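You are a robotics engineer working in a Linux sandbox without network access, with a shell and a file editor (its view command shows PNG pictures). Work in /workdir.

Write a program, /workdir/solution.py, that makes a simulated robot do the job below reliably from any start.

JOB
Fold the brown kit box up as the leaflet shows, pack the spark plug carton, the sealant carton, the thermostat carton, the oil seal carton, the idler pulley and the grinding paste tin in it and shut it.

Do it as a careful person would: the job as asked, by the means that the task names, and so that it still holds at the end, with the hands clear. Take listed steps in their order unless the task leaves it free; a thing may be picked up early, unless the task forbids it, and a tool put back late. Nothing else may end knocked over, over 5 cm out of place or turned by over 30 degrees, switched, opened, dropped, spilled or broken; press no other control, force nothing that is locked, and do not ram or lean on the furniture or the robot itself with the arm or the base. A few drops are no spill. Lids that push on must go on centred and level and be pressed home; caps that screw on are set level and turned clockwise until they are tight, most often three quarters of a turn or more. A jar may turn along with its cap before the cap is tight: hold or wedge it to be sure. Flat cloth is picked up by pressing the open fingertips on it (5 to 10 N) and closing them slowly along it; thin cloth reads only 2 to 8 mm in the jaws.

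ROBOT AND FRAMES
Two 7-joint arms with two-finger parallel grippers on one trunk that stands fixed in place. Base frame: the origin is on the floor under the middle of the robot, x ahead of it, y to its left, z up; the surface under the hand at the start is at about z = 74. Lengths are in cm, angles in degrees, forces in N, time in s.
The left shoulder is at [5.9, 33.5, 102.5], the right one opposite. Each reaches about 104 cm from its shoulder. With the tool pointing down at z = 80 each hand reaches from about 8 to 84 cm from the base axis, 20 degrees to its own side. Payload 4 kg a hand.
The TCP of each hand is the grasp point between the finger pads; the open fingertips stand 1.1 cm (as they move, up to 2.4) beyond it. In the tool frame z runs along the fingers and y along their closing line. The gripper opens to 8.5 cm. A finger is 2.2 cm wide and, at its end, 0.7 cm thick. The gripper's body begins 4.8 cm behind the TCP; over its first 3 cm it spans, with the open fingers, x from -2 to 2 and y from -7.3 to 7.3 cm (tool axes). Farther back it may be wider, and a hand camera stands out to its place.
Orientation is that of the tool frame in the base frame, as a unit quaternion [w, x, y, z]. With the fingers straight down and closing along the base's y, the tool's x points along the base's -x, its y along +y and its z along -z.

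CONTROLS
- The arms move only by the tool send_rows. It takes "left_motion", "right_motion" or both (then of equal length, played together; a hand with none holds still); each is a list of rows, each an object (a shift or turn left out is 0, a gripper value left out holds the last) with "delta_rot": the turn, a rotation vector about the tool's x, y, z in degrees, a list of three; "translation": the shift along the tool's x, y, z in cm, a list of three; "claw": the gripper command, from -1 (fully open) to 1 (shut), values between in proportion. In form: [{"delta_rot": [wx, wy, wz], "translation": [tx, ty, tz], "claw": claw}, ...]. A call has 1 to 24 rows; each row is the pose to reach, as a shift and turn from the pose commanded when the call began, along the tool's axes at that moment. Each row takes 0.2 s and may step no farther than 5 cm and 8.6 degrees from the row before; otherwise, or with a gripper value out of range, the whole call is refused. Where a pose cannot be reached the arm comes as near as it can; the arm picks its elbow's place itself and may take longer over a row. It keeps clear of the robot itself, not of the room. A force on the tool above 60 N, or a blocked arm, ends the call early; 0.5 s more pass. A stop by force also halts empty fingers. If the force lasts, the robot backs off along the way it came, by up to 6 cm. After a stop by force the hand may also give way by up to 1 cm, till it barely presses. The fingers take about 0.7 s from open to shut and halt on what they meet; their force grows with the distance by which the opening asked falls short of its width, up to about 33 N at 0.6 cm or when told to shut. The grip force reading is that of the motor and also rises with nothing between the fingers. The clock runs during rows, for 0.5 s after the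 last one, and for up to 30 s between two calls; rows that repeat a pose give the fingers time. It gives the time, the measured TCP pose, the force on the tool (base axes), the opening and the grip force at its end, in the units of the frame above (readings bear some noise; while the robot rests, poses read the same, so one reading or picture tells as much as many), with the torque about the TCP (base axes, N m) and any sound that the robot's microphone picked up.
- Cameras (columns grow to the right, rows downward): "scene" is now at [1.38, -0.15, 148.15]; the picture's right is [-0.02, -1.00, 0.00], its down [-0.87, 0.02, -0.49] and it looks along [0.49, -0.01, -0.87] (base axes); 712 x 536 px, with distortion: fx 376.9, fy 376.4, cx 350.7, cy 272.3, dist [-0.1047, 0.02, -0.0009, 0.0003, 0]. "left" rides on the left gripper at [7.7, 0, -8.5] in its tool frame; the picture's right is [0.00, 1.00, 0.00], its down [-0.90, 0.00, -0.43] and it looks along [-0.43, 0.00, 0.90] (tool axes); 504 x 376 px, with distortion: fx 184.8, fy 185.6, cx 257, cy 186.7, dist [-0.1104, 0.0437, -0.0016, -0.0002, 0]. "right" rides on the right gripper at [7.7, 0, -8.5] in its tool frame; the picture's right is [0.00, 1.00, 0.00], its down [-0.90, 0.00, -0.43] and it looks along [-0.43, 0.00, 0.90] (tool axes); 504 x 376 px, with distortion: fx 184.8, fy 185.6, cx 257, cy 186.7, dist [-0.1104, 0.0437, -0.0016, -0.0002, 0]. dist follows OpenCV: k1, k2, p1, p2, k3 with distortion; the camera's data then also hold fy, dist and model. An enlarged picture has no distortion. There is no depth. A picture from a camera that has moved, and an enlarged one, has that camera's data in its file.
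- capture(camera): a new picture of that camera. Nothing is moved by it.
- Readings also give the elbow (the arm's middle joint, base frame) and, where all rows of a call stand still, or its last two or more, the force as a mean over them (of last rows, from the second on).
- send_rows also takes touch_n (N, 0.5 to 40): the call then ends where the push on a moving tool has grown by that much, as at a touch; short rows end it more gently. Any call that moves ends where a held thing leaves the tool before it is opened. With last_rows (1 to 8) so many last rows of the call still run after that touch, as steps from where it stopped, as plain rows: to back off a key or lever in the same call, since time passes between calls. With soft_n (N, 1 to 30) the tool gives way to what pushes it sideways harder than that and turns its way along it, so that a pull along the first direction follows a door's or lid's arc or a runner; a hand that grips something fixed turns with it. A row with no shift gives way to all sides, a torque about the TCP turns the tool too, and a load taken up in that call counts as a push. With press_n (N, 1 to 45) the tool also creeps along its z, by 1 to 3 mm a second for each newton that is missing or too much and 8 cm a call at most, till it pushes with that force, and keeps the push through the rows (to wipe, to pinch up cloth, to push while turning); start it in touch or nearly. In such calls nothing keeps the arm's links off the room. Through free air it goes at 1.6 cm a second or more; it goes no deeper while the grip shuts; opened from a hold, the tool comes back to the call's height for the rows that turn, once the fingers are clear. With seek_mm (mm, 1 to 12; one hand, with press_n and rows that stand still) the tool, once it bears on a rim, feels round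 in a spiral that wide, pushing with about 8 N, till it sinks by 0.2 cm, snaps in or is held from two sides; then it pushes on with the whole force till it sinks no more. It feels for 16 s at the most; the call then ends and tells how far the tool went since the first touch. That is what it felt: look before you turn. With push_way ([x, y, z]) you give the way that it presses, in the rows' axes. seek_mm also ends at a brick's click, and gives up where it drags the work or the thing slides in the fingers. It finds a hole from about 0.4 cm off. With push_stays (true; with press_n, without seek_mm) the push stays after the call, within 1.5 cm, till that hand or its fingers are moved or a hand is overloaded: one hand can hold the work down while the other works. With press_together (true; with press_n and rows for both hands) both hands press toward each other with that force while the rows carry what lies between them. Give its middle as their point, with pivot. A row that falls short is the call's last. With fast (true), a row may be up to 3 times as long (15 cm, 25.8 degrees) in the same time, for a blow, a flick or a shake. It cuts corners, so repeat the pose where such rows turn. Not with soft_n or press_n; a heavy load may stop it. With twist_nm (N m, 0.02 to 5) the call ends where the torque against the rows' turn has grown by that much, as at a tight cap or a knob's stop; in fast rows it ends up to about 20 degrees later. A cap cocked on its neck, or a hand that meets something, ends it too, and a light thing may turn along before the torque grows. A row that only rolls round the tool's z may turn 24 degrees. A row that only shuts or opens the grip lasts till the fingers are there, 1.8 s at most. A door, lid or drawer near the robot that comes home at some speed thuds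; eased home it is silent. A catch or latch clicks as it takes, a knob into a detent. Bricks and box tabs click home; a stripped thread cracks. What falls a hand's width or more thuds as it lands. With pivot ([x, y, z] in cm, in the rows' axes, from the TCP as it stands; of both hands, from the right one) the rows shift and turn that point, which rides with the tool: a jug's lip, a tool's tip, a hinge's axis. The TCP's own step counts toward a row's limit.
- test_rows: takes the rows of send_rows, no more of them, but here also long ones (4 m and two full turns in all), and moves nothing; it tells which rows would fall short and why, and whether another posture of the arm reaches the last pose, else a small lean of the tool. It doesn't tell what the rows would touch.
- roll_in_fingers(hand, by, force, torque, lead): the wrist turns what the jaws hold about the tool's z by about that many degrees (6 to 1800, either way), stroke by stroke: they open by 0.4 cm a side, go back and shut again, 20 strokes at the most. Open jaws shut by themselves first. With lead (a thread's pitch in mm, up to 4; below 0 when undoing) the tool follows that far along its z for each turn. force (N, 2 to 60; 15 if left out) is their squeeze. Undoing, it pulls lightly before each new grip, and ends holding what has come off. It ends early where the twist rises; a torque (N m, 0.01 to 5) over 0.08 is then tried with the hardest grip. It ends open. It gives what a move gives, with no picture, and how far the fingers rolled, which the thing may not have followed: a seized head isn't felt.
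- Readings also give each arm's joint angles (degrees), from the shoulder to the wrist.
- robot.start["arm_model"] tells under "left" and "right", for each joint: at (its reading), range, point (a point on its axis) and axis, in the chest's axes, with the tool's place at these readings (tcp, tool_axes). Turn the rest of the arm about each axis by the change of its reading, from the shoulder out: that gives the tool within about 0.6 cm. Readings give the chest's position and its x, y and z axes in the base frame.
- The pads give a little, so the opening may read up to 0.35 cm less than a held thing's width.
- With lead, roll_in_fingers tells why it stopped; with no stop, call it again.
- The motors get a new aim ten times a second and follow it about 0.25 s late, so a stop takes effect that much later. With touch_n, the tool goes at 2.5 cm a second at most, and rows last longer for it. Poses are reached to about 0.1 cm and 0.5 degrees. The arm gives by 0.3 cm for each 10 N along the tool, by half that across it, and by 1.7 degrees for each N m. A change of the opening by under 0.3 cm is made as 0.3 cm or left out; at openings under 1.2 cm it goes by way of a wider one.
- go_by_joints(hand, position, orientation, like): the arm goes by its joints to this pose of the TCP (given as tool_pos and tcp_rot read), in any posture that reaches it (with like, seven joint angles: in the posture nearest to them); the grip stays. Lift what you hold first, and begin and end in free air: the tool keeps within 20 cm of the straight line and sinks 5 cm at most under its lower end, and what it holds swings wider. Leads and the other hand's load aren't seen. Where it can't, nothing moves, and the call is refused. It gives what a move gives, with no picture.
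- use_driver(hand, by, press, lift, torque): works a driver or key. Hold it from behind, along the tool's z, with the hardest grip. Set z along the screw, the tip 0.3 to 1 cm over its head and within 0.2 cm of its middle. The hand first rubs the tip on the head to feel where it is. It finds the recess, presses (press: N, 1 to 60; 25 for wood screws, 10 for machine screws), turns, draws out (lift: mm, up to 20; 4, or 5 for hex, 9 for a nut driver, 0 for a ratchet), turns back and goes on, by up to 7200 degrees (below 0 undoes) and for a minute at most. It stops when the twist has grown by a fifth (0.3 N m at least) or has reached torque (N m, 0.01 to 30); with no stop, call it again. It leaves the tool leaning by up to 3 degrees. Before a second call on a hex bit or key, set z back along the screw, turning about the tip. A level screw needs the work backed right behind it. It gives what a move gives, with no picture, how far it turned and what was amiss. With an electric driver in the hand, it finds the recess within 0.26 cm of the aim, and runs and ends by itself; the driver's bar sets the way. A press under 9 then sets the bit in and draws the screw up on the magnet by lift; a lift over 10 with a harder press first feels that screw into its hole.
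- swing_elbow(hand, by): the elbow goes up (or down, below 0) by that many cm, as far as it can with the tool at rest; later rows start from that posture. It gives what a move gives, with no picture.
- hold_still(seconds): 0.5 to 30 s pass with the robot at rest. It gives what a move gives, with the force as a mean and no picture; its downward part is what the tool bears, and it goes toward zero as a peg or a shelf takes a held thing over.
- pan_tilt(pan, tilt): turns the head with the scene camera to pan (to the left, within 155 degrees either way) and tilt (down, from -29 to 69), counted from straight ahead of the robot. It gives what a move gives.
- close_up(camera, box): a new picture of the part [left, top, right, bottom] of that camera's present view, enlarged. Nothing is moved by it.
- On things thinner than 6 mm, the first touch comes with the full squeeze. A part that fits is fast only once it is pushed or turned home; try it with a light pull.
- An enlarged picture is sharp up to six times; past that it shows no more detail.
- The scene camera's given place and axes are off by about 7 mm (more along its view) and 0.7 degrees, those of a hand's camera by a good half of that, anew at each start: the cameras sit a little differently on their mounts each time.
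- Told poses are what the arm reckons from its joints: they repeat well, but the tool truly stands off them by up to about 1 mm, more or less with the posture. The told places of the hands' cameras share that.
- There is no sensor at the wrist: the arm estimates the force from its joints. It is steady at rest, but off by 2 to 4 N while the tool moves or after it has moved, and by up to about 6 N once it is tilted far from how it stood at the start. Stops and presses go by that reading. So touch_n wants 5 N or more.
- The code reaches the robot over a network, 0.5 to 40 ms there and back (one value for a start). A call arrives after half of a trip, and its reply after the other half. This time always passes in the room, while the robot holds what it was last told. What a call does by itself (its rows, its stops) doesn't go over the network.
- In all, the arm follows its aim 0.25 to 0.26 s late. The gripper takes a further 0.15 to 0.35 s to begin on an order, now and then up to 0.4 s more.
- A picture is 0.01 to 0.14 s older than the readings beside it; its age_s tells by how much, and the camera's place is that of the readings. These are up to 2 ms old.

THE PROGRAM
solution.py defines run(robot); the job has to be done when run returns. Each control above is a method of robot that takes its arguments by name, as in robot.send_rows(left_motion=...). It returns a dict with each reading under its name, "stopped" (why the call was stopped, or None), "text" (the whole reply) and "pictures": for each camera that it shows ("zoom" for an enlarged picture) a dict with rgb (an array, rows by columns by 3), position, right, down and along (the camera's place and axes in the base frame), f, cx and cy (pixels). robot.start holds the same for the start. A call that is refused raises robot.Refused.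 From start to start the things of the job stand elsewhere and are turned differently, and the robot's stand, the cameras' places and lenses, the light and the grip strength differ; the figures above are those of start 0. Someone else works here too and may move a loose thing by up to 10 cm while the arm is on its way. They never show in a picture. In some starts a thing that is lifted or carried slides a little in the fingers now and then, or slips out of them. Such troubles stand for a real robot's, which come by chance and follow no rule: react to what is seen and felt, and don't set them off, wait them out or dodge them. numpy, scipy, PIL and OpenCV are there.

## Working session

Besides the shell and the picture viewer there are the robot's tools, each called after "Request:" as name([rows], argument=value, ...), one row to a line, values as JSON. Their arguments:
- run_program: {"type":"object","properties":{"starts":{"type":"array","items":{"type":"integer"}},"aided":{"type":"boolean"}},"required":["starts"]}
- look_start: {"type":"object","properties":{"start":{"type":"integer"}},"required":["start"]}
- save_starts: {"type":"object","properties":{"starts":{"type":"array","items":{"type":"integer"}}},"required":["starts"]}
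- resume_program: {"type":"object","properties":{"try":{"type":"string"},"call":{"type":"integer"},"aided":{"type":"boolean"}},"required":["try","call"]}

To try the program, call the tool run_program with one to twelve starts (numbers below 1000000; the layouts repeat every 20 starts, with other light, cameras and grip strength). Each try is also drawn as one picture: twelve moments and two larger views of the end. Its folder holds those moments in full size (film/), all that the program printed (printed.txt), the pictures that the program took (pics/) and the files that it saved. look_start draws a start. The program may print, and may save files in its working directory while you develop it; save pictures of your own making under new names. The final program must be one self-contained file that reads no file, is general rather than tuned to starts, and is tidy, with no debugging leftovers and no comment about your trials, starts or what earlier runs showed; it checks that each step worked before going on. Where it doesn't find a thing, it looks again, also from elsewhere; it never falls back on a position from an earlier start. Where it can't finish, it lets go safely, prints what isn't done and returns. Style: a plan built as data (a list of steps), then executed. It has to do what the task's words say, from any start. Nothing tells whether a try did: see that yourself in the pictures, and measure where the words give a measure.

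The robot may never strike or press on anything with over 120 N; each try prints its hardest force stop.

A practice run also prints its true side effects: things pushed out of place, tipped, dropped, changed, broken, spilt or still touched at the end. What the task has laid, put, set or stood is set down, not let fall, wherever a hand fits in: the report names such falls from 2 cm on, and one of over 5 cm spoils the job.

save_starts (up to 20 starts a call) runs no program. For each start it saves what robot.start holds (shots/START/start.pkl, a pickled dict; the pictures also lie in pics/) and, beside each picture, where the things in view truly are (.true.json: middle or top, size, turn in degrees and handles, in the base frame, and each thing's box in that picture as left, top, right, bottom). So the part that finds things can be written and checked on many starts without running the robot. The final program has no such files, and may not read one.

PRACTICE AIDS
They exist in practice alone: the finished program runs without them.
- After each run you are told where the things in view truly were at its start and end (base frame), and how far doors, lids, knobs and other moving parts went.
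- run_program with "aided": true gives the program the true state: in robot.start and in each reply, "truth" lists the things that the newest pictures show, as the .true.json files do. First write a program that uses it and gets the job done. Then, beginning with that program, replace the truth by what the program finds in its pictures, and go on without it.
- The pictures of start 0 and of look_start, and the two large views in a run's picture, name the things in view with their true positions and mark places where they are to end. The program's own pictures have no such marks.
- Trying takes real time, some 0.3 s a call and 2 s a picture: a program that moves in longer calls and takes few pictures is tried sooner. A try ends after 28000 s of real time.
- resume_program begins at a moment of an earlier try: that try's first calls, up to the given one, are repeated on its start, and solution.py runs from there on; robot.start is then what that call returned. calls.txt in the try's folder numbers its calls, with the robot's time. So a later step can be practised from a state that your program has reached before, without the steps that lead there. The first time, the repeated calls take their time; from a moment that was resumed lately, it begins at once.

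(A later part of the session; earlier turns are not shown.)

```bash
cd /workdir; wc -l src/*; cat src/a_base.py src/b_eyes.py
```

```text
  164 src/a_base.py
  292 src/b_eyes.py
  196 src/c_arms.py
  124 src/d_work.py
  146 src/e_ready.py
  233 src/f_fold.py
  176 src/g_pack.py
   67 src/h_run.py
 1398 total
"""Fold the flat kit box into a tray, pack the six parts in it and shut the lid.

Lengths are in cm and angles in degrees. The box frame has its origin on the table under the
middle of the box's floor, with y toward the lid and x along the front wall, away from the robot.
"""
import re
from collections import namedtuple
from functools import lru_cache
from itertools import product, repeat

import cv2
import numpy as np
from scipy.optimize import least_squares
from scipy.spatial import cKDTree
from scipy.spatial.transform import Rotation

X, Y, Z = np.eye(3)
TABLE = 74.0
HANDS = ('left', 'right')
OTHER = {'left': 'right', 'right': 'left'}
SIDE = {'left': 1, 'right': -1}


class Trouble(Exception):
    """A step did not go as it should."""


# ---------------------------------------------------------------- geometry

def vec(*parts):
    return np.array(parts, float)


def unit(v):
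    return v / np.linalg.norm(v, axis=-1, keepdims=True)


def cos(angle):
    return np.cos(np.radians(angle))


def sin(angle):
    return np.sin(np.radians(angle))


def turn(axis, angle):
    return Rotation.from_rotvec(unit(axis) * np.radians(angle)).as_matrix()


def heading(v):
    return np.degrees(np.arctan2(v[1], v[0]))


def wrapped(angle, period=360):
    return (angle + period / 2) % period - period / 2


def upright(camera_side, toward=None, lean=0):
    """Tool axes with the fingers down, the hand camera on one side and the wrist leant over."""
    axes = np.stack([camera_side, np.cross(-Z, camera_side), -Z], 1)
    return axes if toward is None else turn(np.cross(Z, toward), lean) @ axes


class Place(namedtuple('Place', 'x y yaw')):
    """A frame that lies on the table."""

    def axes(self):
        return turn(Z, self.yaw)

    def world(self, points):
        return np.asarray(points, float) @ self.axes().T + vec(self.x, self.y, TABLE)

    def local(self, points):
        return (np.asarray(points, float) - vec(self.x, self.y, TABLE)) @ self.axes()

    def away(self, other):
        return np.hypot(self.x - other.x, self.y - other.y)


def along_outline(corners, step):
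    """Points along a closed polygon and the outward normal at each."""
    corners = np.asarray(corners, float)
    ends = np.roll(corners, -1, 0)
    sense = np.sign(np.sum(corners[:, 0] * ends[:, 1] - corners[:, 1] * ends[:, 0]))
    points, normals = [], []
    for a, b in zip(corners, ends):
        n = max(1, int(np.linalg.norm(b - a) / step))
        points += [a + (b - a) * (i + 0.5) / n for i in range(n)]
        normals += [sense * unit(vec(b[1] - a[1], a[0] - b[0]))] * n
    return np.array(points), np.array(normals)


# ---------------------------------------------------------------- the box and the parts

CARD = 0.3
Panel = namedtuple('Panel', 'parent hinge out outline')
Part = namedtuple('Part', 'length width height colour band')


def mirrored(half):
    return half + [(-x, y) for x, y in half[::-1]]


def flat_blank():
    """The panels as they lie flat: each with a point of its hinge and the way out from it."""
    panels = {
        'floor': Panel(None, (0, 0), (0, 0), mirrored([(10.65, -8.15), (10.65, 8.15)])),
        'front wall': Panel('floor', (0, -8.15), (0, -1), mirrored([(10.8, -8.15), (10.8, -13.46)])),
        'wall top': Panel('front wall', (0, -13.46), (0, -1), mirrored([(10.5, -13.46), (10.5, -14.13)])),
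        'inner wall': Panel('wall top', (0, -14.13), (0, -1), mirrored(
            [(10.45, -14.13), (10.15, -19.15), (7.7, -19.15), (7.6, -19.45), (4.2, -19.45), (4.1, -19.15)])),
        'back wall': Panel('floor', (0, 8.15), (0, 1), mirrored([(10.75, 8.15), (10.75, 13.48)])),
        'lid': Panel('back wall', (0, 13.48), (0, 1), mirrored([(10.25, 13.48), (10.25, 28.76)])),
        'flap': Panel('lid', (0, 28.7), (0, 1), mirrored([(9.75, 28.7), (8.55, 33.05)]))}
    ear = [(15.8, 7.83), (15.8, 11.75), (14.85, 13.7), (10.95, 13.7), (10.95, 7.83)]
    wing = [(10.2, 14.05), (11.1, 14.2), (12.1, 14.8), (13, 15.8), (13.8, 17.1), (14.7, 18.85),
            (14.7, 26.2), (10.2, 27.9)]
    for name, s in (('near', -1), ('far', 1)):
        wall = [(s * 10.65, -7.83), (s * 16, -7.83), (s * 16, 7.83), (s * 10.65, 7.83)]
        panels[name + ' wall'] = Panel('floor', (s * 10.65, 0), (s, 0), wall)
        panels[name + ' wing'] = Panel('lid', (s * 10.2, 23), (s, 0), [(s * x, y) for x, y in wing])
        for end, t in (('front', -1), ('back', 1)):
            panels[f'{name} {end} ear'] = Panel(
                name + ' wall', (s * 13, t * 7.83), (0, t), [(s * x, t * y) for x, y in ear])
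    return panels


PANELS = flat_blank()
WHITE = (1.5, 1.5, 1.5)
# Colours are given as multiples of the table's grey. Round parts have no band.
PARTS = {
    'spark plug carton': Part(8.8, 4.6, 2.4, (1.45, 1.25, 0.3), (0.45, 0.45, 0.45)),
    'sealant carton': Part(11.8, 2.8, 2.2, (1.3, 0.5, 0.5), WHITE),
    'thermostat carton': Part(5.4, 5.4, 2.8, (0.5, 0.85, 1.45), WHITE),
    'oil seal carton': Part(4.8, 4.8, 1.8, (0.5, 0.95, 0.7), WHITE),
    'idler pulley': Part(5.2, 5.2, 2.4, (1.3, 1.3, 1.3), None),
    'grinding paste tin': Part(4.6, 4.6, 2.5, WHITE, None)}
RINGS = {'idler pulley': [(2.0, (0.95, 0.4, 0.4)), (1.35, (1.3, 1.3, 1.3)), (0.5, (0.3, 0.3, 0.3))],
         'grinding paste tin': [(1.5, (1.3, 1.2, 1.2))]}


def folded(name, points, angles, z=CARD / 2):
    """Where points of a flat panel are, in the box frame, with the hinges at these angles."""
    points = np.c_[np.asarray(points, float), np.broadcast_to(z, len(points))]
    while PANELS[name].parent:
        panel = PANELS[name]
        if angles.get(name):
            hinge = vec(*panel.hinge, CARD / 2)
            points = (points - hinge) @ turn(np.cross(vec(*panel.out, 0), Z), angles[name]).T + hinge
        name = panel.parent
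    return points


def footprint(name, step=0.8):
    """Points round the rim of a part, in its own frame."""
    part = PARTS[name]
    if part.band is None:
        around = np.arange(0, 360, 20)
        return np.c_[cos(around), sin(around), 0 * around] * part.width / 2
    a, b = part.length / 2, part.width / 2
    corners = [(a, b), (-a, b), (-a, -b), (a, -b)]
    rim = np.r_[along_outline(corners, step)[0], corners]
    return np.c_[rim, np.zeros(len(rim))]


# ---------------------------------------------------------------- pictures

class View:
    """A picture with its camera. The mount's error is a turn and a shift in the camera's axes."""

    def __init__(self, picture, camera, mount):
        self.picture, self.camera, self.mount = picture, camera, mount
        self.tones = np.log(np.asarray(picture['rgb'], np.float32) + 6)
        self.axes = np.array([picture['right'], picture['down'], picture['along']], float).T
        self.size = vec(*self.tones.shape[1::-1])
        self.hidden = np.zeros(self.tones.shape[:2], np.uint8)

    def paint(self, mask, points):
        """Fill in, on a mask, the convex body that these points span."""
        points = points[(points - self.eye()) @ self.axes[:, 2] > 1]
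        if len(points) > 2:
            pixels = np.clip(self.pixels(points), -3000, 3000).round().astype(np.int32)
            cv2.fillConvexPoly(mask, cv2.convexHull(pixels), 1)

    def eye(self):
        return np.asarray(self.picture['position']) + self.axes @ self.mount[3:]

    def pixels(self, points, mount=None):
        c, mount = self.picture, self.mount if mount is None else mount
        p = (points - np.asarray(c['position'])) @ self.axes - mount[3:]
        p = p @ Rotation.from_rotvec(np.radians(mount[:3])).as_matrix()
        depth = np.maximum(p[..., 2], 1e-3)
        x, y = np.clip(p[..., 0] / depth, -3, 3), np.clip(p[..., 1] / depth, -3, 3)
        if c.get('dist') is not None:
            k1, k2, p1, p2, k3 = c['dist']
            r = x * x + y * y
            gain = 1 + r * (k1 + r * (k2 + r * k3))
            x, y = (x * gain + 2 * p1 * x * y + p2 * (r + 2 * x * x),
                    y * gain + p1 * (r + 2 * y * y) + 2 * p2 * x * y)
        return np.stack([c['f'] * x + c['cx'], c.get('fy', c['f']) * y + c['cy']], -1)

    def scale(self, points):
        """Pixels to a cm at these points."""
        return self.picture['f'] / np.linalg.norm(points - self.eye(), axis=-1)

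    def shows(self, pixels):
        return np.all((pixels > 2) & (pixels < self.size - 3), -1)

    def read(self, pixels, image=None):
        image, pixels = self.tones if image is None else image, pixels.astype(np.float32)
        return cv2.remap(image, pixels[..., 0], pixels[..., 1], cv2.INTER_LINEAR, borderMode=cv2.BORDER_REPLICATE)

    def plan(self, place, height, half_x, half_y, step):
        """The level plane at this height seen from above: rows run along x, columns along y."""
        xs, ys = (np.arange(-round(h / step), round(h / step) + 1) * step for h in (half_x, half_y))
        grid = np.stack(np.broadcast_arrays(xs[:, None], ys[None], height), -1)
        points = place.world(grid)
        return self.read(self.pixels(points)), points


def warmth(tones):
    return tones[..., 0] - tones[..., 2]


def neutral(tones):
    """Grey, white or card: lit, and neither green nor purple."""
    green = tones[..., 1] - (tones[..., 0] + tones[..., 2]) / 2
    return (np.abs(green) < 0.09) & (tones[..., 1] > 4.2)


def table_tone(view):
    """The bare table's tones in a picture that shows much of it."""
    tones = view.plan(Place(55, -5, 0), 0, 28, 45, 0.5)[0]
    tones = tones[neutral(tones)]
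    cool = np.abs(warmth(tones) - np.percentile(warmth(tones), 25)) < 0.07
    return np.median(tones[cool], 0)


def card_map(view, table):
    """About 1 where the picture shows brown card, about 0 elsewhere."""
    tones = cv2.GaussianBlur(view.tones, (0, 0), 0.7)
    warm = warmth(tones) - warmth(table)
    green = tones[..., 1] - (tones[..., 0] + tones[..., 2]) / 2
    return (np.clip(warm / 0.35, -0.2, 1.4) * (warm < 0.95) * (np.abs(green - 0.03) < 0.14)).astype(np.float32)


Rim = namedtuple('Rim', 'points normals names')


def silhouette(view, place, angles, step=0.6):
    """Points of the box's outline in this view (box frame), with outward normals (pixels)."""
    mask = view.hidden.copy()
    points, normals, names = [], [], []
    for name, panel in PANELS.items():
        flat, out = along_outline(panel.outline, step)
        faces = np.array([folded(name, flat, angles, z) for z in (0, CARD)])
        seen = view.pixels(place.world(faces))
        corners = np.array([folded(name, panel.outline, angles, z) for z in (0, CARD)])
        view.paint(mask, place.world(np.concatenate([*faces, *corners])))
        beside = [view.pixels(place.world(folded(name, flat + 0.1 * way, angles, 0))) - seen[0]
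                  for way in (out[:, ::-1] * [1, -1], out)]
        normal = unit(beside[0][:, ::-1] * [1, -1])
        normal *= np.sign(np.sum(normal * beside[1], 1) + 1e-9)[:, None]
        outer = np.argmax(np.sum(seen * normal, -1), 0)
        points.append(faces[outer, np.arange(len(flat))])
        normals.append(normal)
        names += [name] * len(flat)
    points, normals, names = np.concatenate(points), np.concatenate(normals), np.array(names)
    world = place.world(points)
    pixels, scale = view.pixels(world), view.scale(world)[:, None]
    probes = np.array([pixels + normals * np.maximum(d * scale, 2) for d in (0.2, 0.45, 0.8)])
    keep = ~view.read(probes, mask).any(0) & view.shows(probes).all(0) & (view.read(pixels[None], view.hidden)[0] == 0)
    return Rim(points[keep], normals[keep], names[keep])


def find_rim(view, card, place, rim, reach):
    """Where card ends within reach of each outline point: the points found, and their pixels."""
    world = place.world(rim.points)
    pixels, limit = view.pixels(world), reach * view.scale(world)[:, None] + 1
    offsets = np.arange(-2 * int(limit.max()) - 10, 2 * int(limit.max()) + 11) / 2
    lines = pixels[:, None] + rim.normals[:, None] * offsets[:, None]
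    across = rim.normals[:, None, ::-1] * [1, -1]
    profile = np.mean([view.read(lines + across * d, card) for d in range(-2, 3)], 0)
    windows = np.lib.stride_tricks.sliding_window_view(profile, 21, 1)
    fall = windows[..., :10].mean(-1) - windows[..., 11:].mean(-1)
    off = np.abs(offsets[10:-10]) / limit
    best = np.argmax(np.where(off <= 1, fall - 0.2 * off, -1), 1)
    window = windows[np.arange(len(best)), best]
    inner, outer = window[:, :4].mean(1), window[:, -4:].mean(1)
    good = (inner > 0.7) & (outer < 0.3)
    share = (window[:, 4:-4].mean(1) - outer) / np.maximum(inner - outer, 0.1)
    found = pixels + rim.normals * (offsets[best + 10] + 6.5 * (share - 0.5))[:, None]
    return Rim(*(part[good] for part in rim)), found[good]


def rim_errors(view, place, rim, found, mount=None):
    world = place.world(rim.points)
    return np.sum((view.pixels(world, mount) - found) * rim.normals, 1) / view.scale(world)


def search_box(view, card, guess, angles, span, turn_span):
    """The place round a guess where the box's outline best parts card from no card."""
    rim = silhouette(view, guess, angles, 1.2)
    world = guess.world(rim.points)
    shifts = np.arange(-span, span + 0.1, 1.0)
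    soft = cv2.GaussianBlur(card, (0, 0), 0.5 * float(view.scale(world).mean()))
    out = rim.normals * view.scale(world)[:, None]
    moves = np.stack(np.broadcast_arrays(shifts[:, None], shifts[None], 0.0), -1).reshape(-1, 1, 3)
    best = (-np.inf, guess)
    for change in np.arange(-turn_span, turn_span + 0.1, 3.0):
        pixels = view.pixels(guess._replace(yaw=guess.yaw + change).world(rim.points) + moves)
        scores = np.mean(view.read(pixels - out, soft) - view.read(pixels + out, soft), 1)
        dx, dy, _ = moves[np.argmax(scores), 0]
        best = max(best, (scores.max(), Place(guess.x + dx, guess.y + dy, guess.yaw + change)))
    return best[1]


def fit_box(view, card, place, angles, loose=(), reaches=(1.6, 0.7, 0.35)):
    """Fit the box's outline to a view. Gives the place and the share of the outline that agrees."""
    for reach in reaches:
        rim = silhouette(view, place, angles)
        firm = ~np.isin(rim.names, loose)
        seen, found = find_rim(view, card, place, Rim(*(part[firm] for part in rim)), reach)
        if len(found) < 15:
            return place, 0.0
        start = vec(*place)
        fit = least_squares(
            lambda p: np.r_[rim_errors(view, Place(*p), seen, found), (p - start) * [0.05, 0.05, 0.02]],
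            start, loss='cauchy', f_scale=reach / 4)
        place = Place(*fit.x)
    return place, np.sum(np.abs(fit.fun[:-3]) < 0.2) / firm.sum()


def calibrate(views, cards, place):
    """Place of the flat blank and mount errors of the cameras that best explain all the views."""
    cameras = sorted({view.camera for view in views})
    spread = np.concatenate([[0.7] * 6 if camera == 'scene' else [0.4] * 6 for camera in cameras])
    places = [fit_box(view, card, place, {}, reaches=(2.5, 1.2, 0.6))[0] for view, card in zip(views, cards)]
    state = np.r_[place, np.zeros(len(spread))]
    for reach in (0.7, 0.35, 0.25):
        rims = [find_rim(v, c, p, silhouette(v, p, {}), reach) for v, c, p in zip(views, cards, places)]

        def errors(p):
            mounts = dict(zip(cameras, p[3:].reshape(-1, 6)))
            return np.concatenate([rim_errors(v, Place(*p[:3]), *rim, mounts[v.camera])
                                   for v, rim in zip(views, rims)] + [0.15 * p[3:] / spread])

        state = least_squares(errors, state, loss='soft_l1', f_scale=reach / 3).x
        places = [Place(*state[:3])] * len(views)
        mounts = dict(zip(cameras, state[3:].reshape(-1, 6)))
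        for view in views:
            view.mount = mounts[view.camera]
    agreeing = [np.sum(np.abs(rim_errors(v, places[0], *rim)) < 0.12) for v, rim in zip(views, rims)]
    return places[0], mounts, min(agreeing)


def part_looks(name, step):
    """A part's top as it should look with a margin of table, and the lines in it."""
    part = PARTS[name]
    x, y = np.meshgrid(*(np.arange(-round((s / 2 + 0.7) / step), round((s / 2 + 0.7) / step) + 1) * step
                         for s in part[:2]), indexing='ij')
    look = np.full((*x.shape, 3), 0.9, np.float32)
    if part.band is None:
        radius = np.hypot(x, y)
        for size, colour in [(part.width / 2, part.colour)] + RINGS[name]:
            look[radius < size] = colour
        off = np.abs(radius - part.width / 2)
        if len(RINGS[name]) > 1:
            off = np.min([off] + [np.abs(radius - size) for size, _ in RINGS[name]], 0)
    else:
        out = np.maximum(np.abs(x) - part.length / 2, np.abs(y) - part.width / 2)
        look[out < 0] = part.colour
        look[(out < 0) & (y < -0.22 * part.width)] = part.band
        off = np.abs(out)
    return cv2.GaussianBlur(np.log(look), (0, 0), 0.7), np.exp(-(off / 0.12) ** 2).astype(np.float32)


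def contrasts(tones):
    mean = tones.mean(-1, keepdims=True)
    return (tones - 0.5 * mean).astype(np.float32)


def find_part(view, name, near, span, floor=0.0, allowed=None):
    """The best match for a part's top within span of a place: (likeness, place)."""
    part = PARTS[name]
    height, size = floor + part.height, np.hypot(part.length, part.width) / 2 + 1.5

    def best_match(centre, yaws, half, step, measure):
        best = (-np.inf, centre)
        for yaw in yaws:
            tones, points = view.plan(centre._replace(yaw=yaw), height, half + size, half + size, step)
            scores = measure(tones)
            i, j = (np.array(tones.shape[:2]) - scores.shape) // 2
            points = points[i:i + scores.shape[0], j:j + scores.shape[1]]
            inside = np.hypot(points[..., 0] - centre.x, points[..., 1] - centre.y) <= half
            inside &= view.shows(view.pixels(points))
            if allowed:
                inside &= allowed(points)
            at = np.unravel_index(np.argmax(np.where(inside, scores, -np.inf)), scores.shape)
            if inside[at]:
                best = max(best, (float(scores[at]), Place(*points[at][:2], yaw)))
        return best

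    def likeness(step):
        look = contrasts(part_looks(name, step)[0])

        def measure(tones):
            tones = contrasts(tones)
            match = cv2.matchTemplate(tones, look, cv2.TM_CCOEFF_NORMED)
            strength = cv2.matchTemplate(tones, look, cv2.TM_CCOEFF) / np.sum((look - look.mean((0, 1))) ** 2)
            return match * np.clip(np.minimum(strength / 0.35, 2.2 / np.maximum(strength, 1e-3)), 0, 1)
        return measure

    def edges(tones):
        tones = cv2.GaussianBlur(tones, (0, 0), 1.2)
        slope = np.sqrt(sum(np.sum(g * g, -1) for g in np.gradient(tones, axis=(0, 1))))
        return cv2.matchTemplate(np.minimum(slope, 0.15) ** 0.7, part_looks(name, 0.06)[1], cv2.TM_CCORR)

    turns = part.band is not None
    step = 0.35 if span > 20 else 0.25
    place = best_match(near, np.arange(0, 360, 12) if turns else [0], span, step, likeness(step))[1]
    score, place = best_match(place, place.yaw + np.arange(-8, 9, 2) if turns else [0], 1.2, 0.12, likeness(0.12))
    place = best_match(place, place.yaw + np.arange(-5, 5.1, 1) if turns else [0], 0.8, 0.06, edges)[1]
    return score, place


def strongest_line(view, centre, half_x, half_y, slants, length, measure):
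    """The line of this length, about square to x, along which the measure is greatest."""
    best = (-np.inf, centre)
    for slant in slants:
        tones, points = view.plan(centre._replace(yaw=slant), 0, half_x, half_y, 0.2)
        votes = cv2.blur(measure(tones).astype(np.float32), (round(length / 0.2), 1), borderType=cv2.BORDER_CONSTANT)
        at = np.unravel_index(np.argmax(votes), votes.shape)
        best = max(best, (float(votes[at]), Place(*points[at][:2], slant)))
    return best


def find_table_edge(view, table, box):
    """The table's near edge: a frame on it with x pointing onto the table."""
    def measure(tones):
        inner, outer, floor = (np.roll(tones, n, 0) for n in (-1, 1, 14))
        top = (np.abs(warmth(inner) - warmth(table)) < 0.12) & (inner[..., 1] > table[1] - 0.4)
        return np.clip(inner[..., 1] - outer[..., 1], 0, 0.7) * top * (floor[..., 1] < table[1] - 0.4)
    return strongest_line(view, Place(box.x - 20, box.y, 0), 22, 60, np.arange(-6, 6.1, 0.5), 120, measure)


def find_leaflet(view, table, box):
    """The foot of the leaflet: a frame at its middle with x pointing behind it."""
    def measure(tones):
        light = cv2.blur(tones[..., 2], (1, 3))
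        before, behind = np.roll(tones, 3, 0), np.roll(light, -3, 0)
        bare = np.abs(warmth(before) - warmth(table)) < 0.15
        rise = np.clip(behind - np.roll(light, 2, 0), 0, 0.35)
        return rise * bare * (behind > table[2] + 0.03) * (np.roll(light, 12, 0) < behind - 0.1)
    return strongest_line(view, Place(box.x + 28, box.y, 0), 16, 50, np.arange(-30, 30.1, 1.5), 42, measure)
```

```bash
cd /workdir; cat src/c_arms.py src/d_work.py src/e_ready.py
```

```text
# ---------------------------------------------------------------- the arms

SHOULDERS = {hand: vec(5.9, 33.5 * SIDE[hand], 102.5) for hand in HANDS}
SHUT, WIDE = 0.0, 8.5
WRIST = 31.0


def tip_reach(width):
    """How far the fingertips stand beyond the TCP at this opening."""
    return np.sqrt(5.7 ** 2 - (3.7 - (WIDE - width) / 2) ** 2) - 3.235


class Pose(namedtuple('Pose', 'tcp axes width')):
    """A hand's TCP, its tool axes and its opening."""

    def tip(self):
        return self.tcp + self.axes[:, 2] * tip_reach(self.width)

    def wrist(self):
        return self.tcp - self.axes[:, 2] * WRIST

    def shifted(self, by):
        return self._replace(tcp=self.tcp + by)

    def opened(self, width):
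        return self._replace(width=width)

    def turned(self, axis, angle):
        return tip_at(self.tip(), turn(axis, angle) @ self.axes, self.width)

    def placed(self, frame):
        return Pose(frame.world(self.tcp), frame.axes() @ self.axes, self.width)

    def body(self):
        return self.tcp + hand_points(round(self.width * 2) / 2) @ self.axes.T


def tip_at(tip, axes, width=SHUT):
    return Pose(np.asarray(tip, float) - axes[:, 2] * tip_reach(width), axes, width)


class Block(namedtuple('Block', 'origin axes low high')):
    """Something that the hands keep clear of."""

    def gap(self, points):
        local = (points - self.origin) @ self.axes
        beyond = np.maximum(np.subtract(self.low, local), local - self.high)
        return np.min(np.linalg.norm(np.maximum(beyond, 0), axis=-1) + np.minimum(beyond.max(-1), 0))


@lru_cache(maxsize=None)
def hand_pieces(width):
    """Points that fill a gripper, its camera and its wrist, piece by piece, in the tool frame."""
    def piece(*spans):
        steps = [np.linspace(a, b, max(2, int(abs(b - a) / 1.2) + 1)) for a, b in spans]
        return np.stack(np.meshgrid(*steps), -1).reshape(-1, 3)

    def column(radius, start, end):
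        return np.array([(radius * cos(a), radius * sin(a), z)
                         for a in range(0, 360, 20) for z in np.arange(start, end, -1.2)])

    tip, share = tip_reach(width), width / WIDE
    pieces = [piece((-5.8, 0), (-2.2, 2.2), (-11.6, -7.8)), piece((2, 9.5), (-1.8, 1.8), (-10.3, -6.7)),
              piece((0, 7.5), (-4.7, 4.7), (-17.1, -13.6)), column(3.75, -8.6, -13.6), column(4.6, -13.6, -35.6),
              piece((-1.95, 1.95), (-6.1 - 1.2 * share, 6.1 + 1.2 * share), (-8.1, -6.1)),
              piece((-1.95, 1.95), (-4.5 - 2.5 * share, 4.5 + 2.5 * share), (-5.1, -4.4))]
    for s in (-1, 1):
        pieces += [piece((-1.1, 1.1), (s * width / 2, s * (width / 2 + 1.25)), (tip - 3.8, tip)),
                   piece((-1.35, 1.35), (s * width / 2, s * (2.9 + 3.3 * share)), (-3.6, -2.4))]
    return pieces


@lru_cache(maxsize=None)
def hand_points(width):
    return np.concatenate(hand_pieces(width))


def attitude(hand, axes):
    """A hand's lean as a level rotation vector, and its camera's bearing from the arm's own side."""
    axis = np.cross(-Z, axes[:, 2])
    lean = axis * np.arccos(np.clip(-axes[2, 2], -1, 1)) / max(np.linalg.norm(axis), 1e-9)
    bearing = heading(Rotation.from_rotvec(-lean).apply(axes[:, 0]))
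    return np.r_[np.degrees(lean[:2]), wrapped(bearing - 90 * SIDE[hand])]


def between(hand, start, end, count):
    """Even steps from one pose to another; the camera swings by way of the arm's own side."""
    first, last = attitude(hand, start.axes), attitude(hand, end.axes)
    poses = []
    for share in np.arange(1, count + 1) / count:
        lean_x, lean_y, bearing = first + (last - first) * share
        axes = turn(Z, bearing) @ upright(Y * SIDE[hand])
        axes = Rotation.from_rotvec(np.radians([lean_x, lean_y, 0])).as_matrix() @ axes
        poses.append(Pose(start.tcp + (end.tcp - start.tcp) * share, axes, end.width))
    return poses


class Arms:
    """The robot's controls, with paths given as lists of poses."""

    def __init__(self, robot):
        self.robot, self.now = robot, robot.start
        self.aims = {hand: self.measured(hand) for hand in HANDS}
        self.leaflet = None
        self.clicks = 0

    def call(self, control, **arguments):
        try:
            reply = getattr(self.robot, control)(**arguments)
        except self.robot.Refused as refusal:
            raise Trouble(f'{control} was refused: {refusal}') from refusal
        if 'left_tool_pos' in reply:
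            self.now = reply
        self.clicks += sum(line.count('click') for line in re.findall(r'heard:.*', reply['text']))
        return reply

    def measured(self, hand):
        w, x, y, z = self.now[hand + '_tcp_rot']
        width = float(np.clip(self.now[hand + '_width'], SHUT, WIDE))
        return Pose(vec(*self.now[hand + '_tool_pos']), Rotation.from_quat([x, y, z, w]).as_matrix(), width)

    def force(self, hand):
        return vec(*self.now[hand + '_ft_force'])

    def settle(self, *hands):
        """Count further moves of these hands from where they truly stand."""
        for hand in hands:
            self.aims[hand] = self.measured(hand).opened(self.aims[hand].width)

    def eased(self, hand, pose):
        """The pose, leant about its fingertips no more than the reach and the leaflet ask for."""
        for lean in sorted(range(-40, 41), key=abs):
            trial = pose.turned(Y, lean) if lean else pose
            if 26 < np.linalg.norm(trial.wrist() - SHOULDERS[hand]) < 71.5:
                if self.leaflet is None or self.leaflet.gap(trial.body()) > 0.6:
                    return trial
        raise Trouble(f'the {hand} hand cannot get to {pose.tip().round(1)}')

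    def spread(self, paths, step, swing):
        """Rows for paths that are played together; a shorter path waits at its end."""
        rows, last = {hand: [] for hand in paths}, dict(self.aims)
        for i in range(max(map(len, paths.values()))):
            keys = {hand: path[min(i, len(path) - 1)] for hand, path in paths.items()}
            count = 1
            for hand, key in keys.items():
                change = attitude(hand, key.axes) - attitude(hand, last[hand].axes)
                count = max(count, np.linalg.norm(key.tcp - last[hand].tcp) / step,
                            (np.hypot(*change[:2]) + abs(change[2])) / swing)
            for hand, key in keys.items():
                rows[hand] += between(hand, last[hand], key, int(np.ceil(count - 1e-6)))
            last.update(keys)
        return rows

    def keep_apart(self, rows):
        def gap(left, right):
            if np.linalg.norm(left.tcp - right.tcp) > 45:
                return np.inf
            return cKDTree(left.body()).query(right.body(), distance_upper_bound=3)[0].min()

        least = min(0.9, gap(*(self.aims[hand] for hand in HANDS)) - 0.1)
        for poses in zip(*(rows.get(hand) or repeat(self.aims[hand]) for hand in HANDS)):
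            if gap(*poses) < least:
                raise Trouble('the hands would meet')

    def move(self, paths, step=4.5, carrying=False, **options):
        rows = {hand: [self.eased(hand, pose) for pose in poses]
                for hand, poses in self.spread(paths, step, 8.0).items()}
        rows = self.spread(rows, 4.95, 8.55)
        self.keep_apart(rows)
        total = len(next(iter(rows.values())))
        for batch in np.array_split(np.arange(total), -(-total // 24)):
            before = dict(self.aims)
            stop = self.send({hand: [poses[i] for i in batch] for hand, poses in rows.items()}, options)
            if stop and (carrying or 'held thing' not in stop):
                raise Trouble(stop)
            if stop:
                done = batch[0] + min(int(re.search(r'row (\d+)', stop).group(1)), len(batch)) - 1
                rest = {hand: rows[hand][done:] if hand in rows else [before[hand]] for hand in HANDS}
                return self.move(rest, 4.95, **options)

    def send(self, rows, options):
        """One call of rows. Gives why it was stopped, if it was."""
        motions = {}
        for hand, poses in rows.items():
            tcp, axes, _ = self.aims[hand]
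            motions[hand + '_motion'] = [
                {'translation': ((pose.tcp - tcp) @ axes).tolist(),
                 'delta_rot': np.degrees(Rotation.from_matrix(axes.T @ pose.axes).as_rotvec()).tolist(),
                 'claw': float(np.clip(1 - 2 * pose.width / WIDE, -1, 1))} for pose in poses]
        reply = self.call('send_rows', **motions, **options)
        self.aims.update({hand: poses[-1] for hand, poses in rows.items()})
        stop = reply['stopped'] or ('a pose was out of reach' if re.search('short|reach', reply['text']) else None)
        if stop:
            self.settle(*HANDS)
        return stop

# ---------------------------------------------------------------- what is known of the table

def at(x, y, z, axes, width=SHUT):
    return tip_at(vec(x, y, z), axes, width)


def own_side(hand):
    return Y * SIDE[hand]


def aside(hand):
    """Where a hand waits, in the box frame, so that the box can be seen."""
    return at(0, 34 if hand == 'left' else -23, 14, upright(own_side(hand)))


def parked(hand):
    """Where a hand waits, in the base frame, so that the whole table can be seen."""
    return at(30, 46 * SIDE[hand], TABLE + 18, upright(own_side(hand)))


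class Work:
    """The arms, the cameras and what they have found."""

    def __init__(self, robot):
        self.arms = Arms(robot)
        self.mounts = {camera: np.zeros(6) for camera in ('scene',) + HANDS}
        self.tables = {}
        self.overview = self.box = self.edge = self.leaflet = self.station = self.first_side = None
        self.angles, self.loose, self.parts, self.carried = {}, set(), {}, {}

    def move(self, paths, frame=None, **options):
        """Play paths that are given in the box frame, or in another frame on the table."""
        frame = frame or self.box
        self.arms.move({hand: [pose.placed(frame) for pose in path] for hand, path in paths.items()}, **options)

    def route(self, hand, goal):
        """A way through free air to a pose in the base frame: over the box, and round the leaflet."""
        start = self.arms.aims[hand]
        ends = self.box.local([start.tip(), goal.tip()])
        over_lid = self.angles.get('back wall') and ends[:, 1].max() > 9 and ends[:, 1].min() < 30
        height = max(20 if over_lid else 9, ends[:, 2].min())
        ways = []
        for pose, end in zip((start, goal), ends):
            high = pose.shifted(Z * max(0, height - end[2]))
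            ways.append([high] + [high.shifted(-X * (end[0] - 14))] * int(end[0] > 20))
        return ways[0] + ways[1][::-1] + [goal]

    def travel(self, goals, **options):
        self.arms.move({hand: self.route(hand, goal) for hand, goal in goals.items()}, **options)
        self.arms.settle(*goals)

    def stand_aside(self, *hands):
        self.travel({hand: aside(hand).opened(self.arms.aims[hand].width).placed(self.box) for hand in hands})

    def view(self, camera, around=None):
        """A new picture; with points to show, an enlarged one of the scene camera."""
        if around is None:
            picture = self.arms.call('capture', camera=camera)['pictures'][camera]
        else:
            pixels = self.overview.pixels(around)
            window = np.clip([pixels.min(0), pixels.max(0)], 0, self.overview.size - 1)
            picture = self.arms.call('close_up', camera=camera, box=window.round().astype(int).ravel().tolist())
            picture = picture['pictures']['zoom']
        view = View(picture, camera, self.mounts[camera])
        for hand in HANDS:
            pose = self.arms.measured(hand)
            for piece in hand_pieces(round(pose.width * 2) / 2)[(5 if hand == camera else 0):]:
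                view.paint(view.hidden, pose.tcp + piece @ pose.axes.T)
            if camera == 'scene':
                joints = np.array([pose.wrist(), self.arms.now[hand + '_elbow']])
                view.paint(view.hidden, (joints[:, None] + 6.5 * np.r_[np.eye(3), -np.eye(3)]).reshape(-1, 3))
        view.hidden = cv2.dilate(view.hidden, np.ones((9, 9), np.uint8))
        if around is None and camera == 'scene':
            self.overview = view
        return view

    def close_view(self):
        corners = np.concatenate([folded(name, panel.outline, self.angles) for name, panel in PANELS.items()])
        margin = 4 * np.r_[np.eye(3), -np.eye(3)]
        return self.view('scene', self.box.world((corners[:, None] + margin).reshape(-1, 3)))

    def look(self):
        """Find the box again, far and wide if need be. Gives the view."""
        for wide in (False, True):
            if wide:
                view = self.view('scene')
                guess = search_box(view, card_map(view, self.tables['scene']), self.box, self.angles, 14, 33)
                self.box, known = guess, self.box
            view = self.close_view()
            place, agreement = fit_box(view, card_map(view, self.tables['scene']), self.box, self.angles, self.loose)
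            if agreement > 0.6 or (wide and agreement > 0.35):
                self.box = place
                return view
        self.box = known
        raise Trouble('the box is not to be seen as it should be')

    def hinge(self, view, name):
        return hinge_angle(view, self.box, self.angles, name)

    def confirm(self, name, low, high):
        """Stand aside, and see that this panel's hinge has come to rest within these limits."""
        self.stand_aside(*HANDS)
        self.angles[name] = (low + high) / 2
        self.loose.add(name)
        self.angles[name] = self.hinge(self.look(), name)
        if not low <= self.angles[name] <= high:
            raise Trouble(f'the {name} stands at {self.angles[name]:.0f} degrees')
        self.loose.discard(name)

    def blocks(self, but):
        """The box, the leaflet and the parts, but for one."""
        blocks = [self.arms.leaflet]
        for name, place in self.parts.items():
            half = vec(*PARTS[name][:2], 0) / 2 * (1 if PARTS[name].band else 0.85)
            if name != but:
                blocks.append(Block(place.world(0 * Z), place.axes(), -half, half + Z * PARTS[name].height))
        for name, panel in PANELS.items():
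            if self.angles.get(name) or (self.angles.get('back wall') and name == 'lid'):
                origin, *ends = self.box.world(folded(name, [(0, 0), (1, 0), (0, 1)], self.angles))
                x, y = ends - origin
                low, high = np.min(panel.outline, 0), np.max(panel.outline, 0)
                blocks.append(Block(origin, np.stack([x, y, np.cross(x, y)], 1), (*low, -0.15), (*high, 0.15)))
        return blocks

# ---------------------------------------------------------------- getting ready

POSTURE = [-48, 50, -115, 106, -136, -98, 19]
# Where fingers come down beside the blank, in the box frame.
FINGER_ROOM = [(0, -22.5), (0, 36.2)] + [(s * x, y) for s in (-1, 1)
                                         for x, y in ((17.8, 23), (19, 0), (19, 10.5), (19, -10.5))]
BLANK = cKDTree(np.concatenate([along_outline(panel.outline, 0.7)[0] for panel in PANELS.values()]))


def turn_wrists(work):
    """Bring the arms into the posture in which the hands can turn and lean as the folds need."""
    arms = work.arms
    ready = {hand: Pose(vec(36, 28 * SIDE[hand], 104), upright(own_side(hand)), SHUT) for hand in HANDS}
    arms.move({hand: [ready[hand]._replace(axes=arms.aims[hand].axes)] for hand in HANDS})
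    for hand, pose in ready.items():
        x, y, z, w = Rotation.from_matrix(pose.axes).as_quat().tolist()
        arms.call('go_by_joints', hand=hand, position=pose.tcp.tolist(), orientation=[w, x, y, z], like=POSTURE)
        arms.settle(hand)
        if arms.now[hand + '_joint angles'][5] > 0:
            raise Trouble(f'the {hand} wrist has not turned over')
    arms.call('pan_tilt', pan=-5, tilt=54)


def find_blank(work):
    """Find the flat blank, and use it to learn how the three cameras truly sit."""
    work.arms.move({hand: [parked(hand)] for hand in HANDS})
    overview = work.view('scene')
    work.tables['scene'] = table_tone(overview)
    work.box = search_box(overview, card_map(overview, work.tables['scene']), Place(54, -10, 0), {}, 26, 54)
    views = [overview, work.close_view()]
    for camera, tips in ((own_side, {'left': (0, 25, 17), 'right': (0, -11, 17)}),
                         (lambda hand: -X, {'left': (-9, 19, 9), 'right': (-9, -12, 9)})):
        work.travel({hand: tip_at(work.box.world(tips[hand]), upright(camera(hand))) for hand in HANDS})
        views += [work.view(hand) for hand in HANDS]
    for view in views[2:4]:
        work.tables[view.camera] = table_tone(view)
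    cards = [card_map(view, work.tables[view.camera]) for view in views]
    box, mounts, agreeing = calibrate(views, cards, work.box)
    if agreeing < 40:
        raise Trouble('the cameras do not agree about the blank')
    work.box, work.mounts = box, mounts


def survey(work):
    """Find the table's edge, the leaflet and the six parts."""
    view, table = work.overview, work.tables['scene']
    work.edge = find_table_edge(view, table, work.box)[1]
    work.leaflet = find_leaflet(view, table, work.box)[1]
    slope = work.leaflet.axes() @ turn(Y, 27)
    work.arms.leaflet = Block(work.leaflet.world(0 * Z), slope, (0, -21.5, 0), (6, 21.5, 31))
    for name in PARTS:
        locate(work, name, view)


def edge_risk(work, place, point):
    """A panel is lifted from the table or from clear beyond its edge, but not from right at the edge."""
    overhang = -work.edge.local(place.world((*point, 0)))[0]
    return max(0, min(overhang + 3.2, 1.8 - overhang))


def leaflet_risk(work, place, points):
    x, y, _ = work.leaflet.local(place.world(np.c_[points, np.zeros(len(points))])).T
    gap = np.hypot(np.minimum(x, 0), np.maximum(np.abs(y) - 21, 0)) - np.maximum(x, 0) * (np.abs(y) < 21)
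    return 0.3 * max(0, 3.5 - gap.min()) + 4 * max(0, 1.3 - gap.min())


def wall_risk(work, place, side):
    if side < 0:
        return 3 * edge_risk(work, place, (-16, 0))
    return leaflet_risk(work, place, [(19.5, 0)]) + 0.3 * max(0, place.x - 55)


def glide(start, end):
    """The places that the blank passes on its way."""
    count = int(start.away(end) / 1.5 + abs(end.yaw - start.yaw) / 3) + 1
    return [Place(*p) for p in np.linspace(start, end, count + 1)]


def room_left(work, station, points):
    """How far these points on the table are from the blank's way and from the fingers' room."""
    flat = [place.local(points)[..., :2] for place in glide(work.box, station)]
    fingers = np.minimum(cKDTree(FINGER_ROOM).query(flat[-1])[0],
                         np.linalg.norm(flat[0] - (19 * work.first_side, 0), axis=-1))
    return np.minimum(BLANK.query(flat)[0].min(0) - 1.0, fingers - 2.6)


def in_the_way(work, station):
    return [name for name, place in work.parts.items()
            if room_left(work, station, place.world(footprint(name, 1.6))).min() < 0]


def choose_station(work):
    """Choose the wall that is raised first, and the place to which the blank is then moved by it."""
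    def risk(place):
        floor = work.edge.local(place.world([(-10.65, -8, 0), (-10.65, 8, 0), (-11.4, 23, 0)]))[:, 0].min()
        return (3 * edge_risk(work, place, (-14.7, 23)) + 4 * max(0, 1.2 - floor)
                + (wall_risk(work, place, -1) if work.first_side > 0 else 0)
                + leaflet_risk(work, place, [(19.5, y) for y in range(-12, 13, 3)] + [(18.2, 23)])
                + 0.5 * max(0, place.x - 55) + 0.3 * max(0, 44 - place.x)
                + 0.008 * (place.y + 9) ** 2 + 0.006 * place.yaw ** 2 + 0.01 * place.away(work.box))

    work.first_side = min((-1, 1), key=lambda side: wall_risk(work, work.box, side) + 0.2 * side)
    places = [Place(*p) for p in product(np.arange(39, 58, 0.5), range(-17, -1), range(-9, 10, 3))]
    least = np.inf
    for cost, place in sorted((risk(place), place) for place in places):
        if cost >= least:
            break
        cost += 0.6 * len(in_the_way(work, place))
        if cost < least:
            least, work.station = cost, place


def free_spot(work, name, hand):
    """The nearest bare place on the table where a part is out of the way."""
    part, place = PARTS[name], work.parts[name]
    tones, points = work.overview.plan(Place(52, -5, 0), 0, 36, 66, 1.0)
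    table = work.tables['scene']
    bare = neutral(tones) & (np.abs(warmth(tones) - warmth(table)) < 0.13) & (tones[..., 1] > table[1] - 0.6)
    bare &= (work.edge.local(points)[..., 0] > 0) & work.overview.shows(work.overview.pixels(points))
    bare |= (np.hypot(points[..., 0] - place.x, points[..., 1] - place.y) < part.length / 2 + 4) & (
        work.edge.local(points)[..., 0] > 0)
    clear = cv2.distanceTransform(np.pad(bare, 1).astype(np.uint8), cv2.DIST_L2, 5)[1:-1, 1:-1]
    reach = np.linalg.norm(points[..., :2] - SHOULDERS[hand][:2], axis=-1)
    spots = points[(clear > part.length / 2 + 2) & (reach > 29) & (reach < 68)]
    blocks = work.blocks(name)
    for x, y, _ in sorted(spots, key=lambda p: np.hypot(p[0] - place.x, p[1] - place.y)):
        rim = place._replace(x=x, y=y).world(footprint(name, 1.6))
        if (room_left(work, work.station, rim).min() > 1.2 and blocks[0].gap(rim) > 7
                and all(block.gap(rim + Z) > 3.2 for block in blocks[1:])):
            return place._replace(x=x, y=y)
    raise Trouble(f'there is no free spot for the {name}')


def clear_the_way(work):
    """Set aside the parts that lie where the blank or the fingers have to go."""
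    for name in in_the_way(work, work.station):
        hand = nearer_hand(work, name)
        grip = sight(work, name, hand)
        spot = free_spot(work, name, hand)
        level = grip._replace(side=0)
        carry(work, name, hand, grip, level, spot)
        sight(work, name, hand, level)
        work.stand_aside(hand)
    if in_the_way(work, work.station):
        raise Trouble('a part is still in the way')
```

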